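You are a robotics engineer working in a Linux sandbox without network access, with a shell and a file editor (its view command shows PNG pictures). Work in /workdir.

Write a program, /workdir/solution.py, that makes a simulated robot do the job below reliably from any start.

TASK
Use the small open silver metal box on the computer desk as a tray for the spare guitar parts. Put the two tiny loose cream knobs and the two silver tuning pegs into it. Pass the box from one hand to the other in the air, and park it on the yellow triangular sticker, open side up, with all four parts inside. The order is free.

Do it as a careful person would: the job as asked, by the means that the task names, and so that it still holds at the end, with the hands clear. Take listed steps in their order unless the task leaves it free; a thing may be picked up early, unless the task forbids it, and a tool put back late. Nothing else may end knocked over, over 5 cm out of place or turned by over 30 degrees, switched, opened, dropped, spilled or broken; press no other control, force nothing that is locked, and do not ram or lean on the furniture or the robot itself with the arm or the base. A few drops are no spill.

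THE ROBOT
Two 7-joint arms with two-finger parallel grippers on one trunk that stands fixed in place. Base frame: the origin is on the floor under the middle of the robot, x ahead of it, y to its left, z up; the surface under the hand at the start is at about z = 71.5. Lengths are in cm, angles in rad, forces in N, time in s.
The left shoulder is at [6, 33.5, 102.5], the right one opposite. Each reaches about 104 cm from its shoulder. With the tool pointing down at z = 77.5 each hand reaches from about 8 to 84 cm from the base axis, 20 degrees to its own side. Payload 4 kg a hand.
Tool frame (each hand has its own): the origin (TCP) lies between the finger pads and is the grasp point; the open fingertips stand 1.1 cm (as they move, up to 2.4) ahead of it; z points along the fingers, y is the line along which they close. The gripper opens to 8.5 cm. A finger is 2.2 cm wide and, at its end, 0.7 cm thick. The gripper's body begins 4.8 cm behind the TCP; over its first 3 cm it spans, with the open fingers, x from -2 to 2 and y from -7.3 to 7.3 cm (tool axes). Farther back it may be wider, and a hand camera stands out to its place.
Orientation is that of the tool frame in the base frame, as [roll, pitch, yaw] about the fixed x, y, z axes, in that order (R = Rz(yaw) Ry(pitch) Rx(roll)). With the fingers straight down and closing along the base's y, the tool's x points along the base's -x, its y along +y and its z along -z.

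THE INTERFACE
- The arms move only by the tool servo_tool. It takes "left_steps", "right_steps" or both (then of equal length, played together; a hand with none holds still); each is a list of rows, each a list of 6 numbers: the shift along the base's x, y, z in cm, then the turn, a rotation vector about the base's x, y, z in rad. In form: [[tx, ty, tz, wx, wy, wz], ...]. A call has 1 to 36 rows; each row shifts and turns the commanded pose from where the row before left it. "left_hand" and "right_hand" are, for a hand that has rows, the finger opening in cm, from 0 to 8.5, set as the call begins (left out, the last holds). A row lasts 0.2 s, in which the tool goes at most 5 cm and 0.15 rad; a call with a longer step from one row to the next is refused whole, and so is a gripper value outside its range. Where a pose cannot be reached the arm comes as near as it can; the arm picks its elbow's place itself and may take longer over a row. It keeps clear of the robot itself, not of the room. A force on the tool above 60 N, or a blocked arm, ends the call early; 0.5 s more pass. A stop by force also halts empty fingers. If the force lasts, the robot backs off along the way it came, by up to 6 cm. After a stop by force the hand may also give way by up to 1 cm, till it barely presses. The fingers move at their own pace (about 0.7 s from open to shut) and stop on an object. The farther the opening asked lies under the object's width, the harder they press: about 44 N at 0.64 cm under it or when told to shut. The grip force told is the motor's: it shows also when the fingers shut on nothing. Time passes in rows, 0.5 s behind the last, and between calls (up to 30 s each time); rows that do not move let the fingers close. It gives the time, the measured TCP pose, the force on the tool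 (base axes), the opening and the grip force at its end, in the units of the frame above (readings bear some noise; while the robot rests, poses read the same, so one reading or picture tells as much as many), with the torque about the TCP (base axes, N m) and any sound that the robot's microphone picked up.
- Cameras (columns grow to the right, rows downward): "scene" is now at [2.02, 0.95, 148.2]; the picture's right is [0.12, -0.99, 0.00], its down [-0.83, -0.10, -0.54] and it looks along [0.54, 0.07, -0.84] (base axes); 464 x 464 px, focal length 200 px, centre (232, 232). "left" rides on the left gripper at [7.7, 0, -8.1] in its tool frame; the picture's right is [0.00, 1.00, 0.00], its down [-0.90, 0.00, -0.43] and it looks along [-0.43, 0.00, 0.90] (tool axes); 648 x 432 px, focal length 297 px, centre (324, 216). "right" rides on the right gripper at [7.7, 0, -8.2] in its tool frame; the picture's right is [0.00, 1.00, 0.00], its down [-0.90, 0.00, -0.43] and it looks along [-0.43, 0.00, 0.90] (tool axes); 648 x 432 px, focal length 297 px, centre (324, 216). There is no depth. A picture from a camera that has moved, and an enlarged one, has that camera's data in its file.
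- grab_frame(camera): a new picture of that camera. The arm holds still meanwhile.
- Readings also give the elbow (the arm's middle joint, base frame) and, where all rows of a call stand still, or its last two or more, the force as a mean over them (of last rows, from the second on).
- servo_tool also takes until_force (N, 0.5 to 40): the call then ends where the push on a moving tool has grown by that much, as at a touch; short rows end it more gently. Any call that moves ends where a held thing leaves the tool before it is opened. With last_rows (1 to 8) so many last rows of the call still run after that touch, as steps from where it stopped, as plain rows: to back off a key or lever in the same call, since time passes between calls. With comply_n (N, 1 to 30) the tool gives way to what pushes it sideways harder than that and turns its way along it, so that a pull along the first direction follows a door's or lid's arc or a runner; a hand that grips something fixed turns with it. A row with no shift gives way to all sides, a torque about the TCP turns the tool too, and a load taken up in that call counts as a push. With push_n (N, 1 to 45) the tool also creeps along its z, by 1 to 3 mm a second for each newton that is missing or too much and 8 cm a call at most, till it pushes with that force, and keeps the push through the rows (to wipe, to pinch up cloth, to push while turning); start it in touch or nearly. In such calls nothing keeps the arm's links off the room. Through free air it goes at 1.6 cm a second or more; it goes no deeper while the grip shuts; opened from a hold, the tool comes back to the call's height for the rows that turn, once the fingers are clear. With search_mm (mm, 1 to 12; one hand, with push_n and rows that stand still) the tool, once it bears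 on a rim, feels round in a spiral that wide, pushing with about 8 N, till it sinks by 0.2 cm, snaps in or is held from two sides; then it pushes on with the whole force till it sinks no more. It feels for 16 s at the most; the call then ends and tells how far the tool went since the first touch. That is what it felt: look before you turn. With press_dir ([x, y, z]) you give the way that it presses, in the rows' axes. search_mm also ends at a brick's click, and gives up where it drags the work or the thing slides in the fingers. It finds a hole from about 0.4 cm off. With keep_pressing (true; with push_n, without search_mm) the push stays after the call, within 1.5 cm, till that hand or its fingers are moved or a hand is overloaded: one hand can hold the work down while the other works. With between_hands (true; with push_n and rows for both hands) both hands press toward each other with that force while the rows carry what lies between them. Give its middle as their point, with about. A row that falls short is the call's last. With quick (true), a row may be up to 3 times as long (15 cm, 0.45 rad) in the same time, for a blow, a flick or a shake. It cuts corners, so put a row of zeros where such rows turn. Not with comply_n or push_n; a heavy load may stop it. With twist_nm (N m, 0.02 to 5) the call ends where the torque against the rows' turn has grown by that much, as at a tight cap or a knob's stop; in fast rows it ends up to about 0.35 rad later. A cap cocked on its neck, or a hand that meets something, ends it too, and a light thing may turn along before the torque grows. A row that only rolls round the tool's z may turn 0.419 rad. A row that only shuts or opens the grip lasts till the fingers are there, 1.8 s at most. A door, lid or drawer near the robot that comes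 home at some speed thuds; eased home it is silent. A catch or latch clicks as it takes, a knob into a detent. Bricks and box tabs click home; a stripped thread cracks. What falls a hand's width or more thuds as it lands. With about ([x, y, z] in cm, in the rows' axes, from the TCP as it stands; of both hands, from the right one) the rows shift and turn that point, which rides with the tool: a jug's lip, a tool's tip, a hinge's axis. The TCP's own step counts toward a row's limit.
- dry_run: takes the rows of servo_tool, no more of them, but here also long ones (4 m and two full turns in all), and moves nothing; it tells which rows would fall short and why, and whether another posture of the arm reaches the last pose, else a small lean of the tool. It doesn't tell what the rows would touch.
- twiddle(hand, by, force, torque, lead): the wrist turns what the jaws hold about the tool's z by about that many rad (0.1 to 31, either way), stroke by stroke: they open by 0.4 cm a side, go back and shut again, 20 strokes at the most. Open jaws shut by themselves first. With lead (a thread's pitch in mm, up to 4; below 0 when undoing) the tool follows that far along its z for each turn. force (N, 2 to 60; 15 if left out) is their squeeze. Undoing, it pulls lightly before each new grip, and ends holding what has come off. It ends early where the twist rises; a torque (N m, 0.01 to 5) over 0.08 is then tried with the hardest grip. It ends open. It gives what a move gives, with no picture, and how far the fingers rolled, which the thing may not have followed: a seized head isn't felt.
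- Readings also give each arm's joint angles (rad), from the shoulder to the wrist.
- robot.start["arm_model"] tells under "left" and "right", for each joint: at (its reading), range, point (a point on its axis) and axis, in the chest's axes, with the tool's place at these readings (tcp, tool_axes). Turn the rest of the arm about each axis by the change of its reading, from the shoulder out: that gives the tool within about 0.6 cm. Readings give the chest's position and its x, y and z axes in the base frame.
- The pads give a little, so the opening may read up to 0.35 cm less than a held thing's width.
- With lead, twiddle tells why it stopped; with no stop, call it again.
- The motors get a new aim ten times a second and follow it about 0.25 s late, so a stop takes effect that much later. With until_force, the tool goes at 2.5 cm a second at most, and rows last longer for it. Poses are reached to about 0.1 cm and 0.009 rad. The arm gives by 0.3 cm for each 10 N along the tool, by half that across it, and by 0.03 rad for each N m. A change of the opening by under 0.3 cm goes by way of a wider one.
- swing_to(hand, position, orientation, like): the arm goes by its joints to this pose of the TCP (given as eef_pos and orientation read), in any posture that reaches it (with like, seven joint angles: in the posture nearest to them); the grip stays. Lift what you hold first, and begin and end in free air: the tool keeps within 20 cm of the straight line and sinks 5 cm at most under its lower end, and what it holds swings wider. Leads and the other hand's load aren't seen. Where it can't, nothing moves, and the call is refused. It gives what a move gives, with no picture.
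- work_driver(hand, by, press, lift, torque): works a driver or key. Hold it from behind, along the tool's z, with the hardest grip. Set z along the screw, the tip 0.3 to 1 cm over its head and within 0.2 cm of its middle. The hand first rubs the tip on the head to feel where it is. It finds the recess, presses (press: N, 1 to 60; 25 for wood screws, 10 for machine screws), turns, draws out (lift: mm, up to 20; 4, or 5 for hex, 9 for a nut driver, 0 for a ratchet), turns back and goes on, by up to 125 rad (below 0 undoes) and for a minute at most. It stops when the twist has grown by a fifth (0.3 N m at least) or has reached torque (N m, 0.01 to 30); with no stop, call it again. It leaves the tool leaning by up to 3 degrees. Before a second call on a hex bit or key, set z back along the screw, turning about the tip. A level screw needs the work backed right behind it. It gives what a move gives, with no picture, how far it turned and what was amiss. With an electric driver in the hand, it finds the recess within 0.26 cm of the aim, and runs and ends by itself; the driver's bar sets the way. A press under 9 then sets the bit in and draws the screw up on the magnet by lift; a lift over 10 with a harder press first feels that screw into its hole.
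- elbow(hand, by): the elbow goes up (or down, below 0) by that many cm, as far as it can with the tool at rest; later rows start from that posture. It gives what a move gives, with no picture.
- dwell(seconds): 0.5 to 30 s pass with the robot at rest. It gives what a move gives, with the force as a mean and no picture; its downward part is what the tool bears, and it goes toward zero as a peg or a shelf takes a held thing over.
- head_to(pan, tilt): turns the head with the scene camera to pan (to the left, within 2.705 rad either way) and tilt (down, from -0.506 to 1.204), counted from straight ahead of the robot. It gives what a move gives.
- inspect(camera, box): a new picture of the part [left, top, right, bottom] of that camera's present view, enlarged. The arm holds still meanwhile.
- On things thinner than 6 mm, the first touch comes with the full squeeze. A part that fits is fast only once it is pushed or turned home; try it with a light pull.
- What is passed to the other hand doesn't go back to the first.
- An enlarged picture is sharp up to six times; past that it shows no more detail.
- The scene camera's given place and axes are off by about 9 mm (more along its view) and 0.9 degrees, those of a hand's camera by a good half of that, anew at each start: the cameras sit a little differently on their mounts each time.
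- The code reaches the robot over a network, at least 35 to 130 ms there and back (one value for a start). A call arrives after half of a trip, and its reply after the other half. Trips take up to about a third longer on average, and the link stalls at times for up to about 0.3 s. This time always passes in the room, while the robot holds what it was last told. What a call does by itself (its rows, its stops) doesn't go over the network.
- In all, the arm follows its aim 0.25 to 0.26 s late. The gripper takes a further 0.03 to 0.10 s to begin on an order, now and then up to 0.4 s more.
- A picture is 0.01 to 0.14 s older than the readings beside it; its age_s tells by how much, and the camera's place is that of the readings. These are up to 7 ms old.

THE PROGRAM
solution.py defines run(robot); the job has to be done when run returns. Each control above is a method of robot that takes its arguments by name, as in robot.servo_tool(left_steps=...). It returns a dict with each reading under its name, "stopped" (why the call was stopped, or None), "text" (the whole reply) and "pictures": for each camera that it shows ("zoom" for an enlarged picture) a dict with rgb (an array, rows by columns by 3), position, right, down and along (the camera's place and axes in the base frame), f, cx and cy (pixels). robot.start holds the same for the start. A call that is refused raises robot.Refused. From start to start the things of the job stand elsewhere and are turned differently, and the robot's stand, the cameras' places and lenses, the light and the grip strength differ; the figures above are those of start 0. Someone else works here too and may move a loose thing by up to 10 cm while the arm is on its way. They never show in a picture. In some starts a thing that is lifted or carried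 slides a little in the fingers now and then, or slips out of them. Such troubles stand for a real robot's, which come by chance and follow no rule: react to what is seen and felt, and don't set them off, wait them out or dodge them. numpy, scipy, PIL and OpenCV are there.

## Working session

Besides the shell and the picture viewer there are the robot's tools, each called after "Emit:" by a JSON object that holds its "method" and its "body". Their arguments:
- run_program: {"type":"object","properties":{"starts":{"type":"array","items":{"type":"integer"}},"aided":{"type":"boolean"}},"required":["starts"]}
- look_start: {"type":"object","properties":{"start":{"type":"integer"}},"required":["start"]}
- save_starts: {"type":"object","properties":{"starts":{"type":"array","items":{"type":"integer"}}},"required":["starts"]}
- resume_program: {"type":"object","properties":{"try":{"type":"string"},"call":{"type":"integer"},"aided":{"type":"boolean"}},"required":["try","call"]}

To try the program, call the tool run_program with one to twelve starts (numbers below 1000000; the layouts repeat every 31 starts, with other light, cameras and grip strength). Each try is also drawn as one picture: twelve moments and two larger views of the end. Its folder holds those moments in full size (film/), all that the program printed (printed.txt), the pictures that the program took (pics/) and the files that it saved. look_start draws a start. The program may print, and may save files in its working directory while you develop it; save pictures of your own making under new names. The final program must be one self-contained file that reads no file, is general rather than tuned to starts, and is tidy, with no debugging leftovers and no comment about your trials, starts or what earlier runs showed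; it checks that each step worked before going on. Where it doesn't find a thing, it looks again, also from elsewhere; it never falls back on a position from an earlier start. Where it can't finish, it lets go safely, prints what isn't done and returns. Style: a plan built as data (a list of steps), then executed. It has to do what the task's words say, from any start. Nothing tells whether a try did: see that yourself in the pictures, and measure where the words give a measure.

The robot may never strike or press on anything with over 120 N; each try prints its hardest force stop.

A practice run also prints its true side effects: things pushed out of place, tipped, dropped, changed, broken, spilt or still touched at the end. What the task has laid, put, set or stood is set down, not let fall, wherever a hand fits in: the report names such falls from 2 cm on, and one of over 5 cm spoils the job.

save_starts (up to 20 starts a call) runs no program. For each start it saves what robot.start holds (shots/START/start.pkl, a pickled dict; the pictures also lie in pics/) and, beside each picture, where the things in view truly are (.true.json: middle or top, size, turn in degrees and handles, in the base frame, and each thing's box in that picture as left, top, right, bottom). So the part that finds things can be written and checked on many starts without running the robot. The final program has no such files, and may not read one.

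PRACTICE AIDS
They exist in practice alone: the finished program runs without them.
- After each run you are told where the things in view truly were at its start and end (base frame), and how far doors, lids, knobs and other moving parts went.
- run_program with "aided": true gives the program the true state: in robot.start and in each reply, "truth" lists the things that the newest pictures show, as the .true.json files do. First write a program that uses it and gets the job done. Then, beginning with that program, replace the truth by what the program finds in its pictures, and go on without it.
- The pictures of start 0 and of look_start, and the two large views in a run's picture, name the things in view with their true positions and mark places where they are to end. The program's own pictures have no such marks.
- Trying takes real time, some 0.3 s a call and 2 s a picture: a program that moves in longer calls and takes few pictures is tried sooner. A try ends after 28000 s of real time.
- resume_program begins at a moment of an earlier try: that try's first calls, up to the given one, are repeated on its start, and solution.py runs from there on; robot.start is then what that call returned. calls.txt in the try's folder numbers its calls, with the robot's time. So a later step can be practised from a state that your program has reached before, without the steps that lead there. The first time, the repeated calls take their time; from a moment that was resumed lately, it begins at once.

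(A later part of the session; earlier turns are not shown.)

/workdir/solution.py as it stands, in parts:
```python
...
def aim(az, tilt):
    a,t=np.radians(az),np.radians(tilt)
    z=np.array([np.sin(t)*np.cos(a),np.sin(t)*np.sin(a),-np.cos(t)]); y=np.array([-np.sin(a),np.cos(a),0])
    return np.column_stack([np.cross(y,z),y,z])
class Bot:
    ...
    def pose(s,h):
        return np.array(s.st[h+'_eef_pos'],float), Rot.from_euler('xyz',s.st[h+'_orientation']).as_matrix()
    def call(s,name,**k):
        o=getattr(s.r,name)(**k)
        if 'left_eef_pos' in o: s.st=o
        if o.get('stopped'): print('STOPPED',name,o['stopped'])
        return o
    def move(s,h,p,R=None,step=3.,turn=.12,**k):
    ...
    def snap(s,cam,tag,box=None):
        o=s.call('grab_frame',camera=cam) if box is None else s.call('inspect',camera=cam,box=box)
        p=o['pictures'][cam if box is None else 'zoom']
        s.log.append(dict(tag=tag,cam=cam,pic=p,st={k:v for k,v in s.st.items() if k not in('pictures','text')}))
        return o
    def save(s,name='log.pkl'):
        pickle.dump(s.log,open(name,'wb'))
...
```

Emit:
{"method": "run_program", "body": {"starts": [0], "aided": true}}

```text
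start 0: the program ran to its end; ended at 45 s after 34 calls; force stops 0; side effects: none; picture: runs/003_start0/film.png
truly, at the start (base frame, cm): spare guitar knob middle [70.3, -34.4, 82.3], turned -90.0 degrees; open pedal shell middle [46.0, 9.5, 73.3], turned -38.0 degrees; spare guitar knob middle [69.8, -36.1, 82.3], turned -90.0 degrees; spare tuning peg middle [45.1, 19.9, 73.0], turned -38.0 degrees; spare tuning peg middle [50.0, -9.1, 73.0], turned 115.0 degrees; triangle sticker middle [47.9, 33.6, 71.5], turned -168.0 degrees; microphone boom middle [49.1, -23.3, 95.0], turned to -0.0 degrees (shut 0.0, open 40.0); wireless microphone middle [48.2, -0.4, 91.1], turned -90.0 degrees; space key middle [61.4, 14.5, 73.5], slid to -0.0 (shut 0.0, open 0.3); second alt key middle [61.6, 7.7, 73.5], slid to -0.0 (shut 0.0, open 0.3); alt key middle [61.1, 21.3, 73.6], slid to -0.0 (shut 0.0, open 0.3); microphone stand middle [48.0, -39.7, 88.7], turned -90.0 degrees; letter b key middle [63.2, 14.8, 73.7], slid to -0.0 (shut 0.0, open 0.3); square monitor screen middle [76.4, -32.3, 100.8], turned to -0.1 degrees (shut -2.0, open 15.0); letter n key middle [63.2, 13.0, 73.7], slid to -0.0 (shut 0.0, open 0.3); letter v key middle [63.1, 16.6, 73.7], slid to -0.0 (shut 0.0, open 0.3)
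truly, at the end (base frame, cm): spare guitar knob middle [70.3, -34.4, 82.3], turned -90.0 degrees; open pedal shell middle [46.0, 9.5, 73.3], turned -38.0 degrees; spare guitar knob middle [69.8, -36.1, 82.3], turned -90.0 degrees; spare tuning peg middle [45.1, 19.9, 73.0], turned -38.0 degrees; spare tuning peg middle [50.0, -9.1, 73.0], turned 115.0 degrees; triangle sticker middle [47.9, 33.6, 71.5], turned -168.0 degrees; microphone boom middle [49.1, -23.3, 95.0], turned to -0.0 degrees (shut 0.0, open 40.0); wireless microphone middle [48.2, -0.4, 91.1], turned -90.0 degrees; microphone stand middle [48.0, -39.7, 88.7], turned -90.0 degrees
truly, parts that move: microphone boom turns from 0 (shut) to 40 (open) degrees: -0 at the start, -0 to -0 on the way, -0 at the end; space key slides from 0 (shut) to 3 (open) mm: -0 at the start, -0 to -0 on the way, -0 at the end; second alt key slides from 0 (shut) to 3 (open) mm: -0 at the start, -0 to -0 on the way, -0 at the end; alt key slides from 0 (shut) to 3 (open) mm: -0 at the start, -0 to -0 on the way, -0 at the end; letter b key slides from 0 (shut) to 3 (open) mm: -0 at the start, -0 to -0 on the way, -0 at the end; square monitor screen turns from -2 (shut) to 15 (open) degrees: -0.1 at the start, -0.1 to -0.1 on the way, -0.1 at the end; letter n key slides from 0 (shut) to 3 (open) mm: -0 at the start, -0 to -0 on the way, -0 at the end; letter v key slides from 0 (shut) to 3 (open) mm: -0 at the start, -0 to -0 on the way, -0 at the end
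 [-8.35  3.13 -0.15] 0.21 elb [41.15, 51.72, 88.58] q [2.637, -1.913, 0.386, 2.033, 1.454, 2.049, 3.06]
left -> [ 35  20 112] err [ 0.   -0.09  0.02] 0.01 elb [34.93, 59.66, 116.84] q [2.381, -1.229, 0.386, 2.077, 0.993, 1.724, 2.45]
left -> [ 28   8 116] err [-0.05  0.05 -0.1 ] 0.005 elb [43.89, 50.98, 106.11] q [2.683, -1.485, 0.283, 2.211, 1.115, 1.422, 2.623]
right -> [ 30 -22 112] err [ 0.09 -0.02  0.02] 0.004 elb [29.37, -51.69, 131.94] q [-0.621, 0.798, -2.215, 1.707, 0.649, 1.906, 2.667]
right -> [ 30 -22 112] err [-0.02  0.05  0.07] 0.005 elb [34.4, -49.44, 128.48] q [-0.471, 0.913, -2.32, 1.712, 0.709, 2.037, 2.991]
right -> [ 30 -22 112] err [ 0.   -0.08 -0.04] 0.01 elb [34.76, -49.54, 128.73] q [-0.48, 0.915, -2.321, 1.716, 0.707, 2.033, 2.985]
{'stopped': None, 'text': 'right hand would fall short: row 1, 2 (row 1: joint 6, 7 at its end (1 is at the shoulder); short by 27.4 cm and 0.0 rad; no clear posture reaches the last pose from here)', 'right hand would fall short': 'row 1, 2 (row 1: joint 6, 7 at its end (1 is at the shoulder); short by 27.4 cm and 0.0 rad; no clear posture reaches the last pose from here)', 'truth': [{'name': 'spare guitar knob', 'centre': [70.3, -34.4, 82.3], 'size': [1.5, 1.5, 1.8], 'yaw': -90.0, 'tilt': 0, 'foot_top_z': [81.4, 83.2]}, {'name': 'open pedal shell', 'centre': [46.0, 9.5, 73.3], 'size': [6.6, 12.0, 3.6], 'yaw': -38.0, 'tilt': 0, 'foot_top_z': [71.5, 75.1]}, {'name': 'spare guitar knob', 'centre': [69.8, -36.1, 82.3], 'size': [1.5, 1.5, 1.8], 'yaw': -90.0, 'tilt': 0, 'foot_top_z': [81.4, 83.2]}, {'name': 'spare tuning peg', 'centre': [45.1, 19.9, 73.0], 'size': [4.3, 1.8, 3.0], 'yaw': -38.0, 'tilt': 0, 'foot_top_z': [71.5, 74.5]}, {'name': 'spare tuning peg', 'centre': [50.0, -9.1, 73.0], 'size': [4.3, 1.8, 3.0], 'yaw':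 115.0, 'tilt': 0, 'foot_top_z': [71.5, 74.5]}, {'name': 'triangle sticker', 'centre': [47.9, 33.6, 71.5], 'size': [12.5, 9.0, 0.1], 'yaw': -168.0, 'tilt': 0, 'foot_top_z': [71.5, 71.6]}, {'name': 'microphone boom', 'centre': [49.1, -23.3, 95.0], 'handles': [[48.9, -15.8, 91.9]], 'moves': 'turns', 'axis': [1.0, 0.02, 0.0], 'pivot': [48.0, -39.7, 103.9], 'now': -0.0, 'shut_open': [0.0, 40.0]}, {'name': 'wireless microphone', 'centre': [48.2, -0.4, 91.1], 'size': [9.2, 5.1, 20.4], 'yaw': -90.0, 'tilt': 0, 'foot_top_z': [80.9, 101.3]}, {'name': 'microphone stand', 'centre': [48.0, -39.7, 88.7], 'size': [16.0, 16.0, 34.5], 'yaw': -90.0, 'tilt': 0, 'foot_top_z': [71.5, 106.0]}], 'pictures': {}}
```

```bash
cd /workdir; ls runs/ runs/003_start0 runs/003_start0/pics | head -70; cut -c1-420 runs/003_start0/printed.txt | head -90
```

```text
runs/:
003_start0

runs/003_start0:
calls.txt
film
film.png
log.pkl
pics
printed.txt
solution.py

runs/003_start0/pics:
000_left.json
000_left.png
000_right.json
000_right.png
000_scene.json
000_scene.png
002_left.json
002_left.png
003_zoom.json
003_zoom.png
005_right.json
005_right.png
008_right.json
008_right.png
010_right.json
010_right.png
013_right.json
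013_right.png
015_right.json
015_right.png
019_right.json
019_right.png
021_right.json
021_right.png
027_left.json
027_left.png
029_left.json
029_left.png
033_left.json
033_left.png
035_left.json
035_left.png
037_left.json
037_left.png
040_left.json
040_left.png
/workdir/runs/003_start0 ['.link', 'solution.py', 'printed.txt', 'pics'] True
left -> [ 35  25 112] err [-0.02 -0.05  0.04] 0.002 elb [4.61, 32.99, 144.57] q [-0.424, -0.021, -0.663, 1.637, -0.014, 1.518, 2.902]
time_s: 1.9
left_eef_pos: [34.98, 24.95, 112.04]
left_orientation: [-3.14, 0.002, 3.141]
left_contact_force: [0.5, 0.4, 0.4]
left_torque: [-0.01, 0.02, 0.0]
left_width: 8.51
left_gripper_force: 0.0
left_joint angles: [-0.424, -0.021, -0.663, 1.637, -0.014, 1.518, 2.902]
left_elbow: [4.61, 32.99, 144.57]
right_eef_pos: [40.96, -20.9, 111.17]
right_orientation: [-3.142, 0.0, -3.141]
right_contact_force: [0.7, -0.7, 0.3]
right_torque: [-0.01, -0.01, 0.03]
right_width: 8.51
right_gripper_force: 0.1
right_joint angles: [-0.579, 0.353, -1.286, 1.477, 0.339, 1.562, 2.449]
right_elbow: [17.27, -41.62, 142.2]
left joints allow a turn about the tool's z of: [0.175, -5.934]
chest position: [-0.01, 0.01, 102.48]
chest axes: [[1.0, 0.0, 0.0], [0.0, 1.0, 0.0], [0.0, 0.0, 1.0]]
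head pan, tilt: [0.124, 0.998]
dict_keys(['stopped', 'text', 'time_s', 'left_eef_pos', 'left_orientation', 'left_contact_force', 'left_torque', 'left_width', 'left_gripper_force', 'left_joint angles', 'left_elbow', 'right_eef_pos', 'right_orientation', 'right_contact_force', 'right_torque', 'right_width', 'right_gripper_force', 'right_joint angles', 'right_elbow', "left joints allow a turn about the tool's z of", 'chest position', 'chest axes', 'h
taken dict_keys(['stopped', 'text', 'taken', 'truth', 'pictures']) 2.079549551010132
3.00 times; it has an f, cx and cy of its own {'position': array([ 27.42,  24.87, 120.21]), 'right': array([-5.e-04,  1.e+00,  5.e-04]), 'down': array([9.025e-01, 2.000e-04, 4.307e-01]), 'along': array([ 4.307e-01,  6.000e-04, -9.025e-01]), 'f': 891.7, 'cx': 324.0, 'cy': 216.0, 'age_s': 0.047, 'rgb': (432, 648, 3)} 1.6249539852142334
right -> [ 30 -22 112] err [0. 0. 0.] 0.004 elb [6.73, -42.96, 143.25] q [-1.367, 0.257, -2.065, 1.712, 0.227, 1.55, 2.424]
right -> [ 30 -22 100] err [0.02 0.06 0.04] 0.005 elb [2.4, -46.41, 141.89] q [-1.707, 0.34, -2.773, 2.459, 0.885, 0.892, 1.529]
right -> [ 28 -22  88] err [ 1.79  0.06 10.7 ] 0.313 elb [1.88, -44.95, 142.65] q [-1.756, 0.307, -2.838, 2.529, 0.969, 0.827, 1.403]
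right -> [30 -5 88] err [-0.13 -0.08 -0.06] 0.006 elb [26.59, -6.49, 127.82] q [0.944, 0.937, -0.96, 2.173, 1.326, 1.728, 0.079]
right -> [ 30 -40  92] err [-0.09 26.34 -2.95] 0.41 elb [33.86, -6.94, 119.71] q [0.784, 1.157, -1.395, 2.524, 1.223, 2.047, -0.244]
right -> [ 30 -22 112] err [0.07 0.02 0.01] 0.008 elb [31.56, -49.2, 131.53] q [-0.527, 0.815, -2.47, 1.929, 0.848, 1.974, 1.304]
right -> [ 55 -20 108] err [-0.07 -0.08 -0.03] 0.006 elb [33.48, -42.43, 132.53] q [-0.288, 0.784, -1.553, 1.379, 1.136, 1.751, 1.45]
right -> [ 58 -22 101] err [ 0.01 -0.05 -0.12] 0.004 elb [36.96, -43.74, 129.02] q [-0.298, 0.909, -1.466, 1.365, 1.159, 1.682, 1.328]
right -> [ 55 -20 110] err [0.01 0.06 0.02] 0.008 elb [32.4, -42.0, 133.85] q [-0.281, 0.745, -1.538, 1.328, 1.107, 1.758, 1.491]
right -> [ 30 -22 112] err [-0.03 -0.03  0.09] 0.009 elb [25.05, -51.72, 134.85] q [-0.733, 0.695, -2.149, 1.71, 0.593, 1.817, 1.761]
left -> [45 22 95] err [ 0.08  0.15 -0.11] 0.004 elb [32.1, 66.28, 100.99] q [2.215, -1.62, 0.902, 2.149, 1.269, 1.447, 3.065]
left -> [56 18 95] err [-8.35  3.13 -0.15] 0.21 elb [41.15, 51.72, 88.58] q [2.637, -1.913, 0.386, 2.033, 1.454, 2.049, 3.06]
left -> [ 35  20 112] err [ 0.   -0.09  0.02] 0.01 elb [34.93, 59.66, 116.84] q [2.381, -1.229, 0.386, 2.077, 0.993, 1.724, 2.45]
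left -> [ 28   8 116] err [-0.05  0.05 -0.1 ] 0.005 elb [43.89, 50.98, 106.11] q [2.683, -1.485, 0.283, 2.211, 1.115, 1.422, 2.623]
right -> [ 30 -22 112] err [ 0.09 -0.02  0.02] 0.004 elb [29.37, -51.69, 131.94] q [-0.621, 0.798, -2.215, 1.707, 0.649, 1.906, 2.667]
right -> [ 30 -22 112] err [-0.02  0.05  0.07] 0.005 elb [34.4, -49.44, 128.48] q [-0.471, 0.913, -2.32, 1.712, 0.709, 2.037, 2.991]
right -> [ 30 -22 112] err [ 0.   -0.08 -0.04] 0.01 elb [34.76, -49.54, 128.73] q [-0.48, 0.915, -2.321, 1.716, 0.707, 2.033, 2.985]
{'stopped': None, 'text': 'right hand would fall short: row 1, 2 (row 1: joint 6, 7 at its end (1 is at the shoulder); short by 27.4 cm and 0.0 rad; no clear posture reaches the last pose from here)', 'right hand would fall short': 'row 1, 2 (row 1: joint 6, 7 at its end (1 is at the shoulder); short by 27.4 cm and 0.0 rad; no clear posture reaches the last pose from here)', 'truth': [{'name': 'spare guitar knob', 'c
```

```bash
cd /workdir; cat > dev/mont.py <<'E'
import cv2,sys,numpy as np
def montage(ims,cols=2,out='/tmp/m.png',scale=1.0):
    h=max(i.shape[0] for i in ims); w=max(i.shape[1] for i in ims)
    rows=(len(ims)+cols-1)//cols
    M=np.zeros((rows*h,cols*w,3),np.uint8)
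    for k,i in enumerate(ims): M[k//cols*h:k//cols*h+i.shape[0],k%cols*w:k%cols*w+i.shape[1]]=i
    if scale!=1: M=cv2.resize(M,None,fx=scale,fy=scale,interpolation=cv2.INTER_AREA if scale<1 else cv2.INTER_CUBIC)
    cv2.imwrite(out,M)
if __name__=='__main__':
    montage([cv2.imread(f) for f in sys.argv[4:]],int(sys.argv[2]),sys.argv[1],float(sys.argv[3]))
E
P=runs/003_start0/pics; python3 dev/mont.py /tmp/m1.png 2 1 $P/008_right.png $P/013_right.png $P/019_right.png $P/021_right.png;  python3 dev/mont.py /tmp/m2.png 2 1 $P/027_left.png $P/033_left.png $P/037_left.png $P/040_left.png; cat runs/003_start0/calls.txt | head -8 | cut -c1-200
```

```text
1 1.9 s servo_tool
2 2.0 s grab_frame
3 2.1 s inspect
4 4.0 s servo_tool
5 4.1 s grab_frame
6 6.0 s servo_tool
7 6.0 s grab_frame
8 6.9 s servo_tool
```

View /tmp/m1.png

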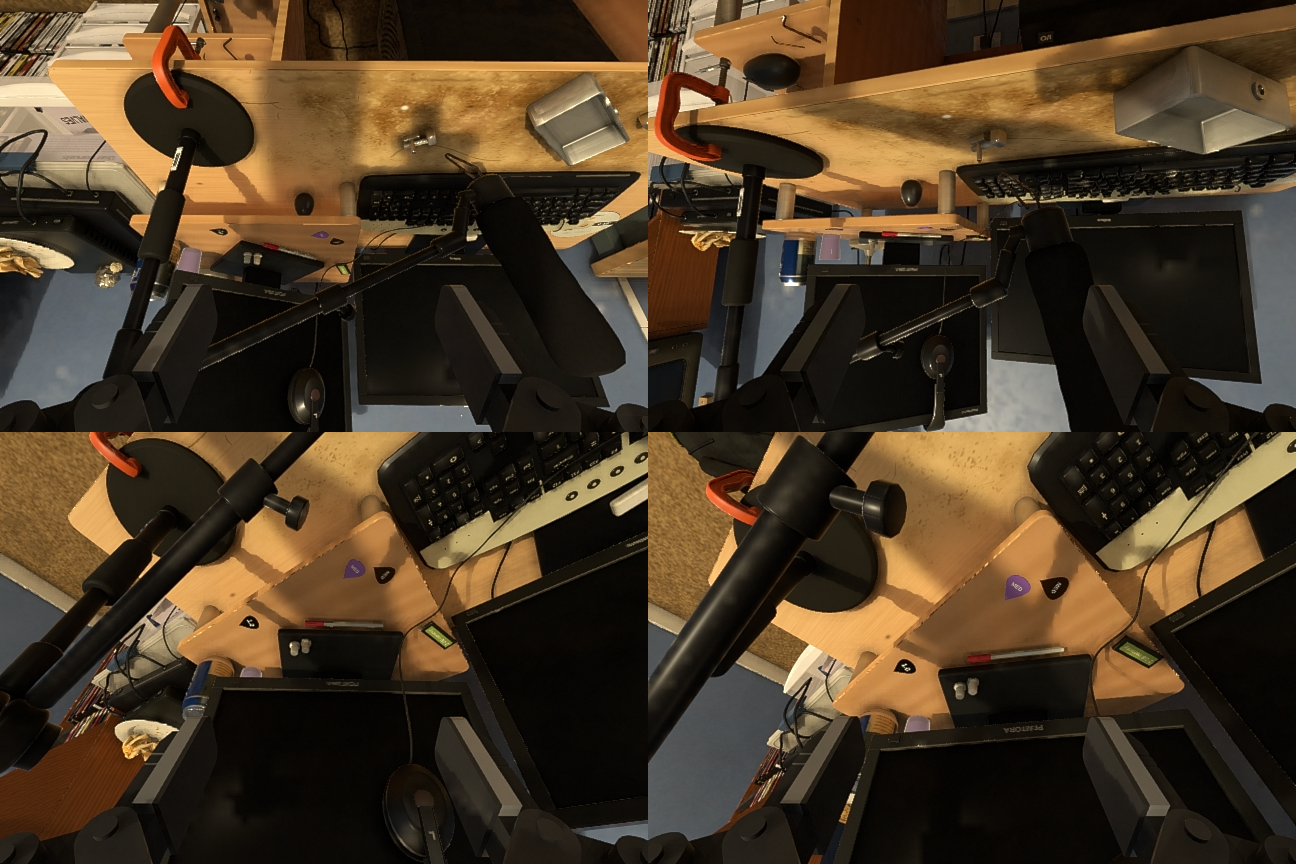

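View /tmp/m2.png

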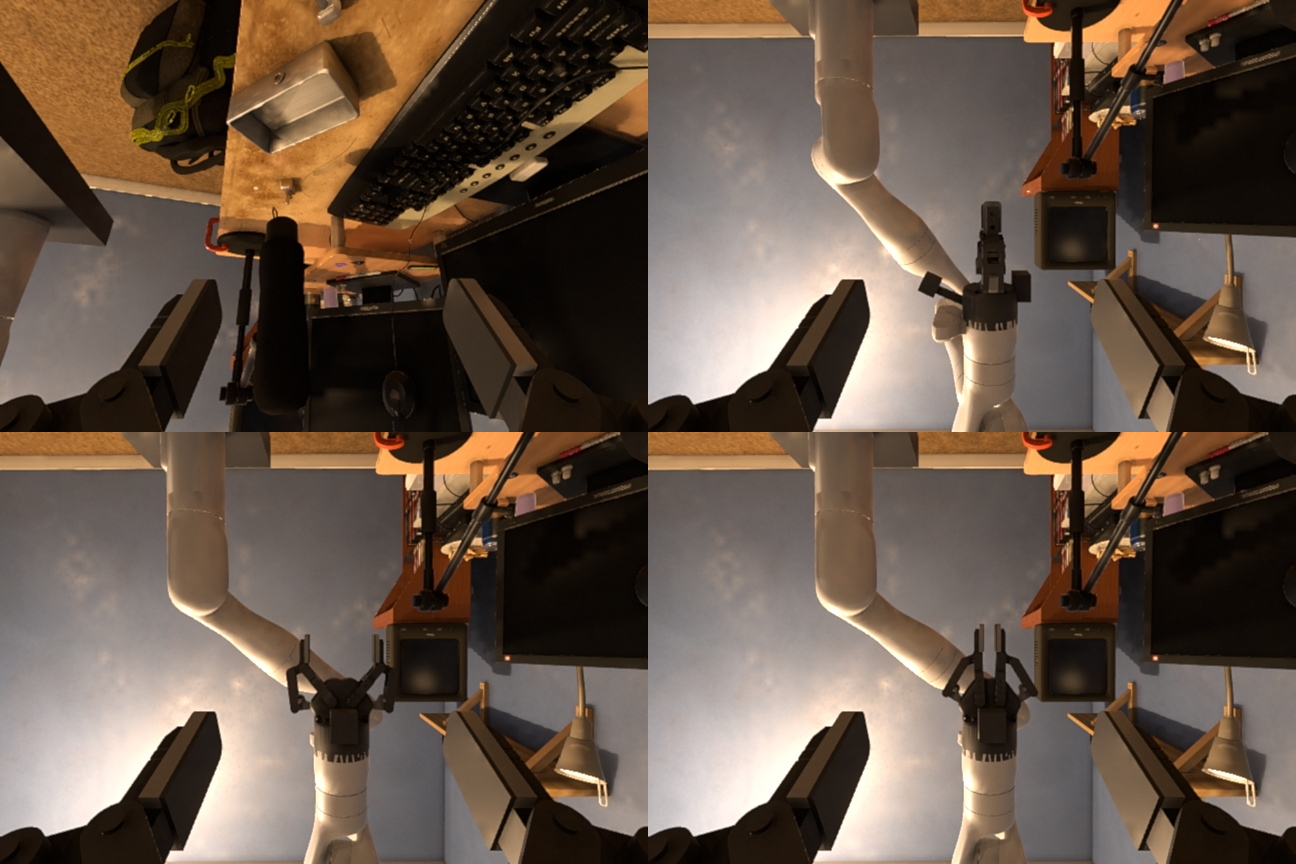

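```bash
cd /workdir/dev && cat > kin0.py <<'E'
class Arm:
    def __init__(self, start, hand):
        m=start['arm_model'][hand]
        C=np.array(start['chest axes']).T; c=np.array(start['chest position'])
        self.at=np.array(m['at']); self.lo,self.hi=np.array(m['range']).T
        self.pt=np.array(m['point'])@C.T+c; ax=np.array(m['axis'])@C.T; self.ax=ax/np.linalg.norm(ax,axis=1)[:,None]
        self.tcp=C@np.array(m['tcp'])+c; self.R=C@np.array(m['tool_axes']).T
        self.K=np.array([np.cross(np.eye(3),a) for a in self.ax]); self.K2=self.K@self.K
    def fk(self,q):
        q=np.atleast_2d(q); n=len(q); d=q-self.at
        R=np.broadcast_to(np.eye(3),(n,3,3)); t=np.zeros((n,3)); P=np.empty((n,7,3)); A=np.empty((n,7,3))
        for j in range(7):
            P[:,j]=R@self.pt[j]+t; A[:,j]=R@self.ax[j]
            R=R@(np.eye(3)+np.sin(d[:,j])[:,None,None]*self.K[j]+(1-np.cos(d[:,j]))[:,None,None]*self.K2[j])
            t=P[:,j]-R@self.pt[j]
        return R@self.tcp+t,R@self.R,P,A
    def ik(self,p,R,q,it=40,margin=.05):
        q=np.array(np.atleast_2d(q),float)
        for _ in range(it):
            p1,R1,P,A=self.fk(q)
            e=np.concatenate([(p-p1)/30,Rot.from_matrix(R@R1.transpose(0,2,1)).as_rotvec()],1)
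            J=np.concatenate([np.cross(A,p1[:,None]-P)/30,A],2).transpose(0,2,1)
            dq=(J.transpose(0,2,1)@np.linalg.solve(J@J.transpose(0,2,1)+1e-3*np.eye(6),e[...,None]))[...,0]
            dq*=np.minimum(1,.4/(np.abs(dq).max(1)+1e-9))[:,None]
            q=np.clip(q+dq,self.lo+margin,self.hi-margin)
        return q,np.linalg.norm(e,axis=1)
E
cat lib0.py kin0.py > lib.py; cat > t1.py <<'E'
from lib import *
np.set_printoptions(precision=2,suppress=True,linewidth=150)
st=pickle.load(open('../shots/0/start.pkl','rb')); log=pickle.load(open('../runs/003_start0/log.pkl','rb'))
for h in ['left','right']:
    a=Arm(st,h)
    p,R,P,A=a.fk(np.zeros(7)); print(h,p,'\n',R[0],'\n',np.c_[P[0],A[0]])
    for l in log[::3]:
        s=l['st']; p,R,P,A=a.fk(s[h+'_joint angles'])
        print(p[0]-s[h+'_eef_pos'],Rot.from_matrix(R[0].T@Rot.from_euler('xyz',s[h+'_orientation']).as_matrix()).magnitude().round(4),P[0,3]-s[h+'_elbow'])
E
python3 t1.py
```

```text
left [[  5.99  32.87 206.94]] 
 [[-1. -0.  0.]
 [ 0. -1. -0.]
 [ 0. -0.  1.]] 
 [[  6.    33.01  89.64   0.     0.    -1.  ]
 [  6.    33.55 102.48   0.     1.     0.  ]
 [  6.    34.19 123.52  -0.     0.     1.  ]
 [  6.    33.54 144.55   0.     1.     0.  ]
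 [  6.    32.91 165.4    0.    -0.     1.  ]
 [  5.99  32.89 175.99   0.     1.     0.  ]
 [  6.    32.87 192.74   0.    -0.     1.  ]]Traceback (most recent call last):
  File "/workdir/dev/t1.py", line 9, in <module>
    print(p[0]-s[h+'_eef_pos'],Rot.from_matrix(R[0].T@Rot.from_euler('xyz',s[h+'_orientation']).as_matrix()).magnitude().round(4),P[0,3]-s[h+'_elbow'])
                               ^^^^^^^^^^^^^^^^^^^^^^^^^^^^^^^^^^^^^^^^^^^^^^^^^^^^^^^^^^^^^^^^^^^^^^^^^^^^^^^^^^^^^^^^^^^^^^^
AttributeError: 'float' object has no attribute 'round'
```

```bash
cd /workdir/dev && sed -i 's/.magnitude().round(4)/.magnitude().__round__(4)/' t1.py && python3 t1.py | tail -n +12
cat > e2.py <<'E'
def run(robot):
    np.set_printoptions(precision=3,suppress=True,linewidth=170)
    b=Bot(robot); arms={h:Arm(robot.start,h) for h in('left','right')}
    def swing(h,p,R,seed=None):
        a=arms[h]; q0=np.array(b.st[h+'_joint angles'])
        rng=np.random.default_rng(0)
        S=np.vstack([q0,q0+rng.normal(0,.5,(100,7))]); q,e=a.ik(np.array(p,float),R,S,60,.1)
        q=q[e<1e-3]
        if not len(q): print('noik',h,p); return
        el=a.fk(q)[2][:,3]
        q=q[np.argmin(np.abs(q-q0).sum(1)-.1*el[:,2])]
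        t0=b.st['time_s']
        try: o=b.call('swing_to',hand=h,position=list(map(float,p)),orientation=list(Rot.from_matrix(R).as_euler('xyz')),like=list(q))
        except robot.Refused as ex: print('refused',h,p,ex); return
        print(h,p,'dq',q-q0,'qerr',np.array(b.st[h+'_joint angles'])-q,'perr',b.pose(h)[0]-p,'dt',round(b.st['time_s']-t0,1))
    b.move('left',[35,25,112]); b.move('right',[35,-22,114])
    swing('left',[30,12,114],aim(-90,60))
    swing('right',[33,-22,112],aim(0,0))
    def look(tag,zoom=2.2):
        pic=b.snap('left',tag)['pictures']['left']; p,R=b.pose('right'); d=p-R[:,2]*9-pic['position']
        u=pic['cx']+pic['f']*(d@pic['right'])/(d@pic['along']); v=pic['cy']+pic['f']*(d@pic['down'])/(d@pic['along'])
        b.snap('left',tag+'z',[int(max(0,u-110)),int(max(0,v-110)),int(min(648,u+110)),int(min(432,v+110))])
    look('side')
    b.move('right',[33,-22,112],aim(0,0),right_hand=1.5); look('side15')
    swing('right',[33,-22,112],aim(-90,0)); look('front15')
    b.move('right',[33,-22,112],aim(-90,0),right_hand=3.5); look('front35')
    b.move('right',[33,-22,112],aim(-90,0),right_hand=8.5); look('front85')
    b.move('right',[33,-22,112],aim(-90,0),right_hand=0); look('front0')
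    b.move('right',[33,-22,112],aim(-90,0),right_hand=8.5)
    swing('right',[30,-22,112],aim(0,0))
    swing('left',[32,25,112],aim(0,0))
    swing('right',[33,-12,100],aim(0,20)); b.snap('right','a')
    swing('right',[36,-12,85],aim(20,20)); b.snap('right','b')
    b.snap('right','bz',[270,160,378,232])
    swing('right',[30,-12,105],aim(0,20))
    swing('left',[44,20,90],aim(0,-15)); b.snap('left','c'); b.snap('left','cz',[250,170,400,330])
    swing('left',[40,20,82],aim(0,15)); b.snap('left','d'); b.snap('left','dz',[250,130,400,280])
    swing('left',[32,25,112],aim(0,0))
    swing('right',[35,-20,115],aim(-20,10))
    swing('right',[58,-22,108],aim(-40,20))
    swing('right',[62,-28,95],aim(-40,30)); b.snap('right','k'); b.snap('right','kz',[250,130,400,280])
    swing('right',[58,-22,108],aim(-40,20))
    for pan,tilt in[(0,.9),(-.4,.7)]:
        o=b.call('head_to',pan=pan,tilt=tilt); print(list(o['pictures']))
    b.snap('scene','s')
    b.save()
E
cat lib.py e2.py > ../solution.py
```

```text
[ 0.01  0.03 -0.02] 0.0019 [-0.06  0.1  -0.03]
[-0.    0.05 -0.01] 0.0018 [0.07 0.03 0.26]
[-0.    0.05 -0.02] 0.0018 [ 0.04  0.07 -0.02]
[ 0.01 -0.03  0.07] 0.0021 [-0.23 -0.12 -0.07]
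[-0.03 -0.02 -0.  ] 0.001 [-0.11  0.15  0.15]
right [[  5.97 -32.84 206.95]] 
 [[-1. -0. -0.]
 [ 0. -1.  0.]
 [-0.  0.  1.]] 
 [[  5.98 -32.99  89.64   0.     0.     1.  ]
 [  5.99 -33.53 102.48   0.     1.     0.  ]
 [  5.98 -34.16 123.52   0.     0.    -1.  ]
 [  5.97 -33.53 144.55   0.     1.     0.  ]
 [  5.97 -32.89 165.4    0.    -0.    -1.  ]
 [  5.97 -32.87 176.     0.     1.    -0.  ]
 [  5.97 -32.85 192.74   0.    -0.    -1.  ]]
[-0.02 -0.04 -0.01] 0.0014 [-0.14  0.15 -0.03]
[-0.01  0.02  0.  ] 0.0015 [-0.05 -0.03  0.33]
[-0.04 -0.03 -0.02] 0.0018 [-0.02  0.21  0.27]
[-0.   -0.   -0.02] 0.0014 [-0.1   0.03  0.13]
[-0.04  0.04  0.03] 0.002 [-0.09  0.1   0.28]
```

Emit:
{"method": "run_program", "body": {"starts": [0]}}

```text
start 0: the program ran to its end; ended at 81 s after 46 calls; force stops 0; side effects: none; picture: runs/004_start0/film.png
truly, at the start (base frame, cm): spare guitar knob middle [70.3, -34.4, 82.3], turned -90.0 degrees; open pedal shell middle [46.0, 9.5, 73.3], turned -38.0 degrees; spare guitar knob middle [69.8, -36.1, 82.3], turned -90.0 degrees; spare tuning peg middle [45.1, 19.9, 73.0], turned -38.0 degrees; spare tuning peg middle [50.0, -9.1, 73.0], turned 115.0 degrees; triangle sticker middle [47.9, 33.6, 71.5], turned -168.0 degrees; microphone boom middle [49.1, -23.3, 95.0], turned to -0.0 degrees (shut 0.0, open 40.0); wireless microphone middle [48.2, -0.4, 91.1], turned -90.0 degrees; space key middle [61.4, 14.5, 73.5], slid to -0.0 (shut 0.0, open 0.3); second alt key middle [61.6, 7.7, 73.5], slid to -0.0 (shut 0.0, open 0.3); alt key middle [61.1, 21.3, 73.6], slid to -0.0 (shut 0.0, open 0.3); microphone stand middle [48.0, -39.7, 88.7], turned -90.0 degrees; letter b key middle [63.2, 14.8, 73.7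], slid to -0.0 (shut 0.0, open 0.3); square monitor screen middle [76.4, -32.3, 100.8], turned to -0.1 degrees (shut -2.0, open 15.0); letter n key middle [63.2, 13.0, 73.7], slid to -0.0 (shut 0.0, open 0.3); letter v key middle [63.1, 16.6, 73.7], slid to -0.0 (shut 0.0, open 0.3)
truly, at the end (base frame, cm): spare guitar knob middle [70.3, -34.4, 82.3], turned -90.0 degrees; open pedal shell middle [46.0, 9.5, 73.3], turned -38.0 degrees; spare guitar knob middle [69.8, -36.1, 82.3], turned -90.0 degrees; spare tuning peg middle [45.1, 19.9, 73.0], turned -38.0 degrees; spare tuning peg middle [50.0, -9.1, 73.0], turned 115.0 degrees; triangle sticker middle [47.9, 33.6, 71.5], turned -168.0 degrees; microphone boom middle [49.1, -23.3, 95.0], turned to -0.0 degrees (shut 0.0, open 40.0); square monitor screen middle [76.4, -32.3, 100.8], turned to -0.1 degrees (shut -2.0, open 15.0); headphones middle [80.2, -27.2, 108.7], turned -126.0 degrees; wireless microphone middle [48.2, -0.4, 91.1], turned -90.0 degrees; guitar pick middle [64.7, -23.0, 80.1], turned 10.0 degrees; guitar pick middle [67.1, -20.1, 80.1], turned -70.0 degrees; square monitor power button middle [66.4, -43.4, 87.1], slid to -0.0 (shut 0.0, open 0.2); pen cap middle [68.7, -31.8, 80.4], turned -36.0 degrees; ballpoint pen middle [71.5, -28.0, 80.4], turned -36.0 degrees; guitar pick middle [63.5, -39.8, 80.1], turned -20.0 degrees
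truly, parts that move: microphone boom turns from 0 (shut) to 40 (open) degrees: -0 at the start, -0 to -0 on the way, -0 at the end; space key slides from 0 (shut) to 3 (open) mm: -0 at the start, -0 to -0 on the way, -0 at the end; second alt key slides from 0 (shut) to 3 (open) mm: -0 at the start, -0 to -0 on the way, -0 at the end; alt key slides from 0 (shut) to 3 (open) mm: -0 at the start, -0 to -0 on the way, -0 at the end; letter b key slides from 0 (shut) to 3 (open) mm: -0 at the start, -0 to -0 on the way, -0 at the end; square monitor screen turns from -2 (shut) to 15 (open) degrees: -0.1 at the start, -0.1 to -0.1 on the way, -0.1 at the end; letter n key slides from 0 (shut) to 3 (open) mm: -0 at the start, -0 to -0 on the way, -0 at the end; letter v key slides from 0 (shut) to 3 (open) mm: -0 at the start, -0 to -0 on the way, -0 at the end
03 -0.01  0.  ] dt 5.8
right -> [ 33 -22 112] err [0.06 0.01 0.02] 0.004 elb [7.44, -39.69, 143.98] q [-1.199, 0.175, -1.772, 1.644, 0.173, 1.536, 0.988]
right -> [ 33 -22 112] err [-0.05 -0.02 -0.02] 0.007 elb [7.28, -40.24, 143.67] q [-1.213, 0.188, -1.794, 1.649, 0.176, 1.532, 0.981]
right -> [ 33 -22 112] err [-0.03  0.02 -0.02] 0.006 elb [7.42, -40.16, 144.02] q [-1.222, 0.187, -1.808, 1.651, 0.183, 1.531, 0.972]
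right -> [ 33 -22 112] err [0.06 0.03 0.02] 0.002 elb [6.99, -39.79, 143.95] q [-1.199, 0.178, -1.773, 1.644, 0.173, 1.536, 0.986]
right [30, -22, 112] dq [-0.022  0.14  -0.245  0.063  0.112  0.04   1.34 ] qerr [ 0.092  0.047  0.014 -0.002  0.047  0.024 -0.076] perr [ 0.   -0.02  0.01] dt 4.7
left [32, 25, 112] dq [-0.606 -0.262 -0.702 -0.435  0.715  0.057 -1.95 ] qerr [-0.031 -0.014 -0.007 -0.002 -0.013  0.01   0.022] perr [0.04 0.01 0.02] dt 6.6
right [33, -12, 100] dq [-0.026 -0.381  0.024  0.372 -0.009 -0.757 -0.126] qerr [ 0.108 -0.008  0.118 -0.002 -0.019 -0.002  0.023] perr [-0.01 -0.02 -0.01] dt 3.1
right [36, -12, 85] dq [-1.318 -0.294 -1.088  0.305 -0.065 -0.727  0.506] qerr [ 0.026 -0.003  0.023 -0.001 -0.005  0.001  0.   ] perr [ 0.03 -0.04 -0.02] dt 4.4
right [30, -12, 105] dq [ 0.313  0.434 -0.027 -0.367  0.111  0.936 -0.583] qerr [ 0.059  0.002  0.052 -0.     0.008  0.    -0.005] perr [ 0.   -0.01  0.07] dt 4.1
left [44, 20, 90] dq [-1.145 -0.319 -1.282 -0.071 -0.143 -0.29  -0.024] qerr [ 0.068 -0.044  0.128 -0.002 -0.074  0.038  0.072] perr [ 0.   -0.05 -0.01] dt 4.0
left [40, 20, 82] dq [-0.011  0.256 -0.407  0.707 -0.098 -1.161 -0.002] qerr [ 0.051 -0.012  0.067 -0.005 -0.102  0.029  0.098] perr [ 0.03 -0.05  0.02] dt 4.6
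left [32, 25, 112] dq [ 0.943  0.042  1.512 -0.627  0.353  1.422 -0.035] qerr [-0.011 -0.007  0.003  0.002 -0.008  0.004  0.016] perr [ 0.03 -0.04 -0.02] dt 5.3
right [35, -20, 115] dq [-0.009 -0.038  0.386 -0.412 -0.174  0.442  0.185] qerr [ 0.009  0.     0.01  -0.001  0.001  0.001 -0.006] perr [ 0.03 -0.02  0.03] dt 2.3
right [58, -22, 108] dq [-0.468 -0.521 -0.03  -0.304 -0.162 -0.251  0.019] qerr [ 0.042 -0.018  0.082 -0.005 -0.049  0.005  0.037] perr [ 0.07 -0.03 -0.04] dt 2.5
right [62, -28, 95] dq [ 0.002 -0.143  0.06   0.343  0.022 -0.567 -0.023] qerr [ 0.009 -0.006  0.017 -0.003 -0.021  0.007  0.015] perr [-0.01  0.03 -0.02] dt 2.6
right [58, -22, 108] dq [-0.002  0.15  -0.067 -0.337 -0.004  0.557  0.009] qerr [ 0.002  0.004 -0.005  0.006  0.008 -0.004 -0.008] perr [-0.03  0.03  0.05] dt 2.9
[]
[]
```

```bash
cd /workdir/dev && head -8 ../runs/004_start0/printed.txt | cut -c1-200; cat > t2.py <<'E'
from lib import *
import cv2
from mont import montage
log={l['tag']:l for l in pickle.load(open('../runs/004_start0/log.pkl','rb'))}
def proj(pic,X):
    d=X-pic['position']; z=d@pic['along']
    return np.stack([pic['cx']+pic['f']*(d@pic['right'])/z,pic['cy']+pic['f']*(d@pic['down'])/z],-1)
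ims=[]
for tag,axis in[('sidez',0),('front85z',1),('front35z',1),('front15z',1)]:
    l=log[tag]; s=l['st']; p=np.array(s['right_eef_pos']); R=Rot.from_euler('xyz',s['right_orientation']).as_matrix()
    k=22; a=np.arange(-10*k,11*k)/k if axis==0 else np.arange(-8*k,8*k)/k; z=np.arange(-20*k,4*k)/k
    X=p+a[None,:,None]*R[:,axis]+z[:,None,None]*R[:,2]
    uv=proj(l['pic'],X).astype(np.float32)-.5
    im=cv2.remap(l['pic']['rgb'][...,::-1],uv[...,0],uv[...,1],cv2.INTER_CUBIC)
    im=(255*(im/255.)**.5).astype(np.uint8); g=im.copy()
    for i,v in enumerate(a):
        if abs(v-round(v))<1e-6: cv2.line(g,(i,0),(i,999),(0,0,255) if round(v)%5==0 else(0,255,255),1)
    for i,v in enumerate(z):
        if abs(v-round(v))<1e-6: cv2.line(g,(0,i),(999,i),(0,0,255) if round(v)%5==0 else(0,255,255),1)
    ims.append(cv2.addWeighted(im,.72,g,.28,0)); print(tag,R.T@(l['pic']['position']-p),s['right_width'])
cv2.imwrite('/tmp/m1.png',np.hstack(ims))
montage([log[t]['pic']['rgb'][...,::-1] for t in['b','bz','c','cz','d','dz']],2,'/tmp/m2.png')
montage([log[t]['pic']['rgb'][...,::-1] for t in['k','kz']],2,'/tmp/m3.png')
E
python3 t2.py
```

```text
left -> [ 35  25 112] err [-0.01 -0.04 -0.01] 0.002 elb [4.61, 32.99, 144.57] q [-0.424, -0.021, -0.663, 1.637, -0.014, 1.517, 2.902]
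right -> [ 35 -22 114] err [ 0.08 -0.06 -0.02] 0.004 elb [7.3, -37.06, 144.2] q [-0.981, 0.112, -1.459, 1.543, 0.112, 1.583, 2.665]
left [30, 12, 114] dq [-0.178 -0.049  0.333  0.495 -0.999  0.022 -3.906] qerr [-0.068 -0.001 -0.064 -0.003  0.002  0.004  0.003] perr [ 0.   -0.01  0.  ] dt 12.2
right [33, -22, 112] dq [-0.36   0.005 -0.368  0.108  0.001 -0.062 -0.017] qerr [ 0.107  0.06   0.024  0.002  0.059  0.007 -0.088] perr [-0.04 -0.02 -0.03] dt 1.9
right -> [ 33 -22 112] err [-0.03  0.01 -0.01] 0.001 elb [7.01, -39.82, 144.11] q [-1.222, 0.178, -1.796, 1.648, 0.175, 1.532, 2.557]
right [33, -22, 112] dq [-0.052 -0.034 -0.003 -0.001 -0.035 -0.004 -1.52 ] qerr [ 0.068  0.034  0.015 -0.001  0.036  0.01  -0.053] perr [-0.03 -0.01  0.  ] dt 5.8
right -> [ 33 -22 112] err [0.06 0.01 0.02] 0.004 elb [7.44, -39.69, 143.98] q [-1.199, 0.175, -1.772, 1.644, 0.173, 1.536, 0.988]
right -> [ 33 -22 112] err [-0.05 -0.02 -0.02] 0.007 elb [7.28, -40.24, 143.67] q [-1.213, 0.188, -1.794, 1.649, 0.176, 1.532, 0.981]
sidez [ 2.88195326 44.87526965  0.49539811] 8.51
front85z [44.87603778 -2.77957483  0.80857732] 8.47
front35z [44.85235091 -2.89065691  0.3523071 ] 3.47
front15z [44.87150165 -2.80018825  0.42471816] 1.49
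```

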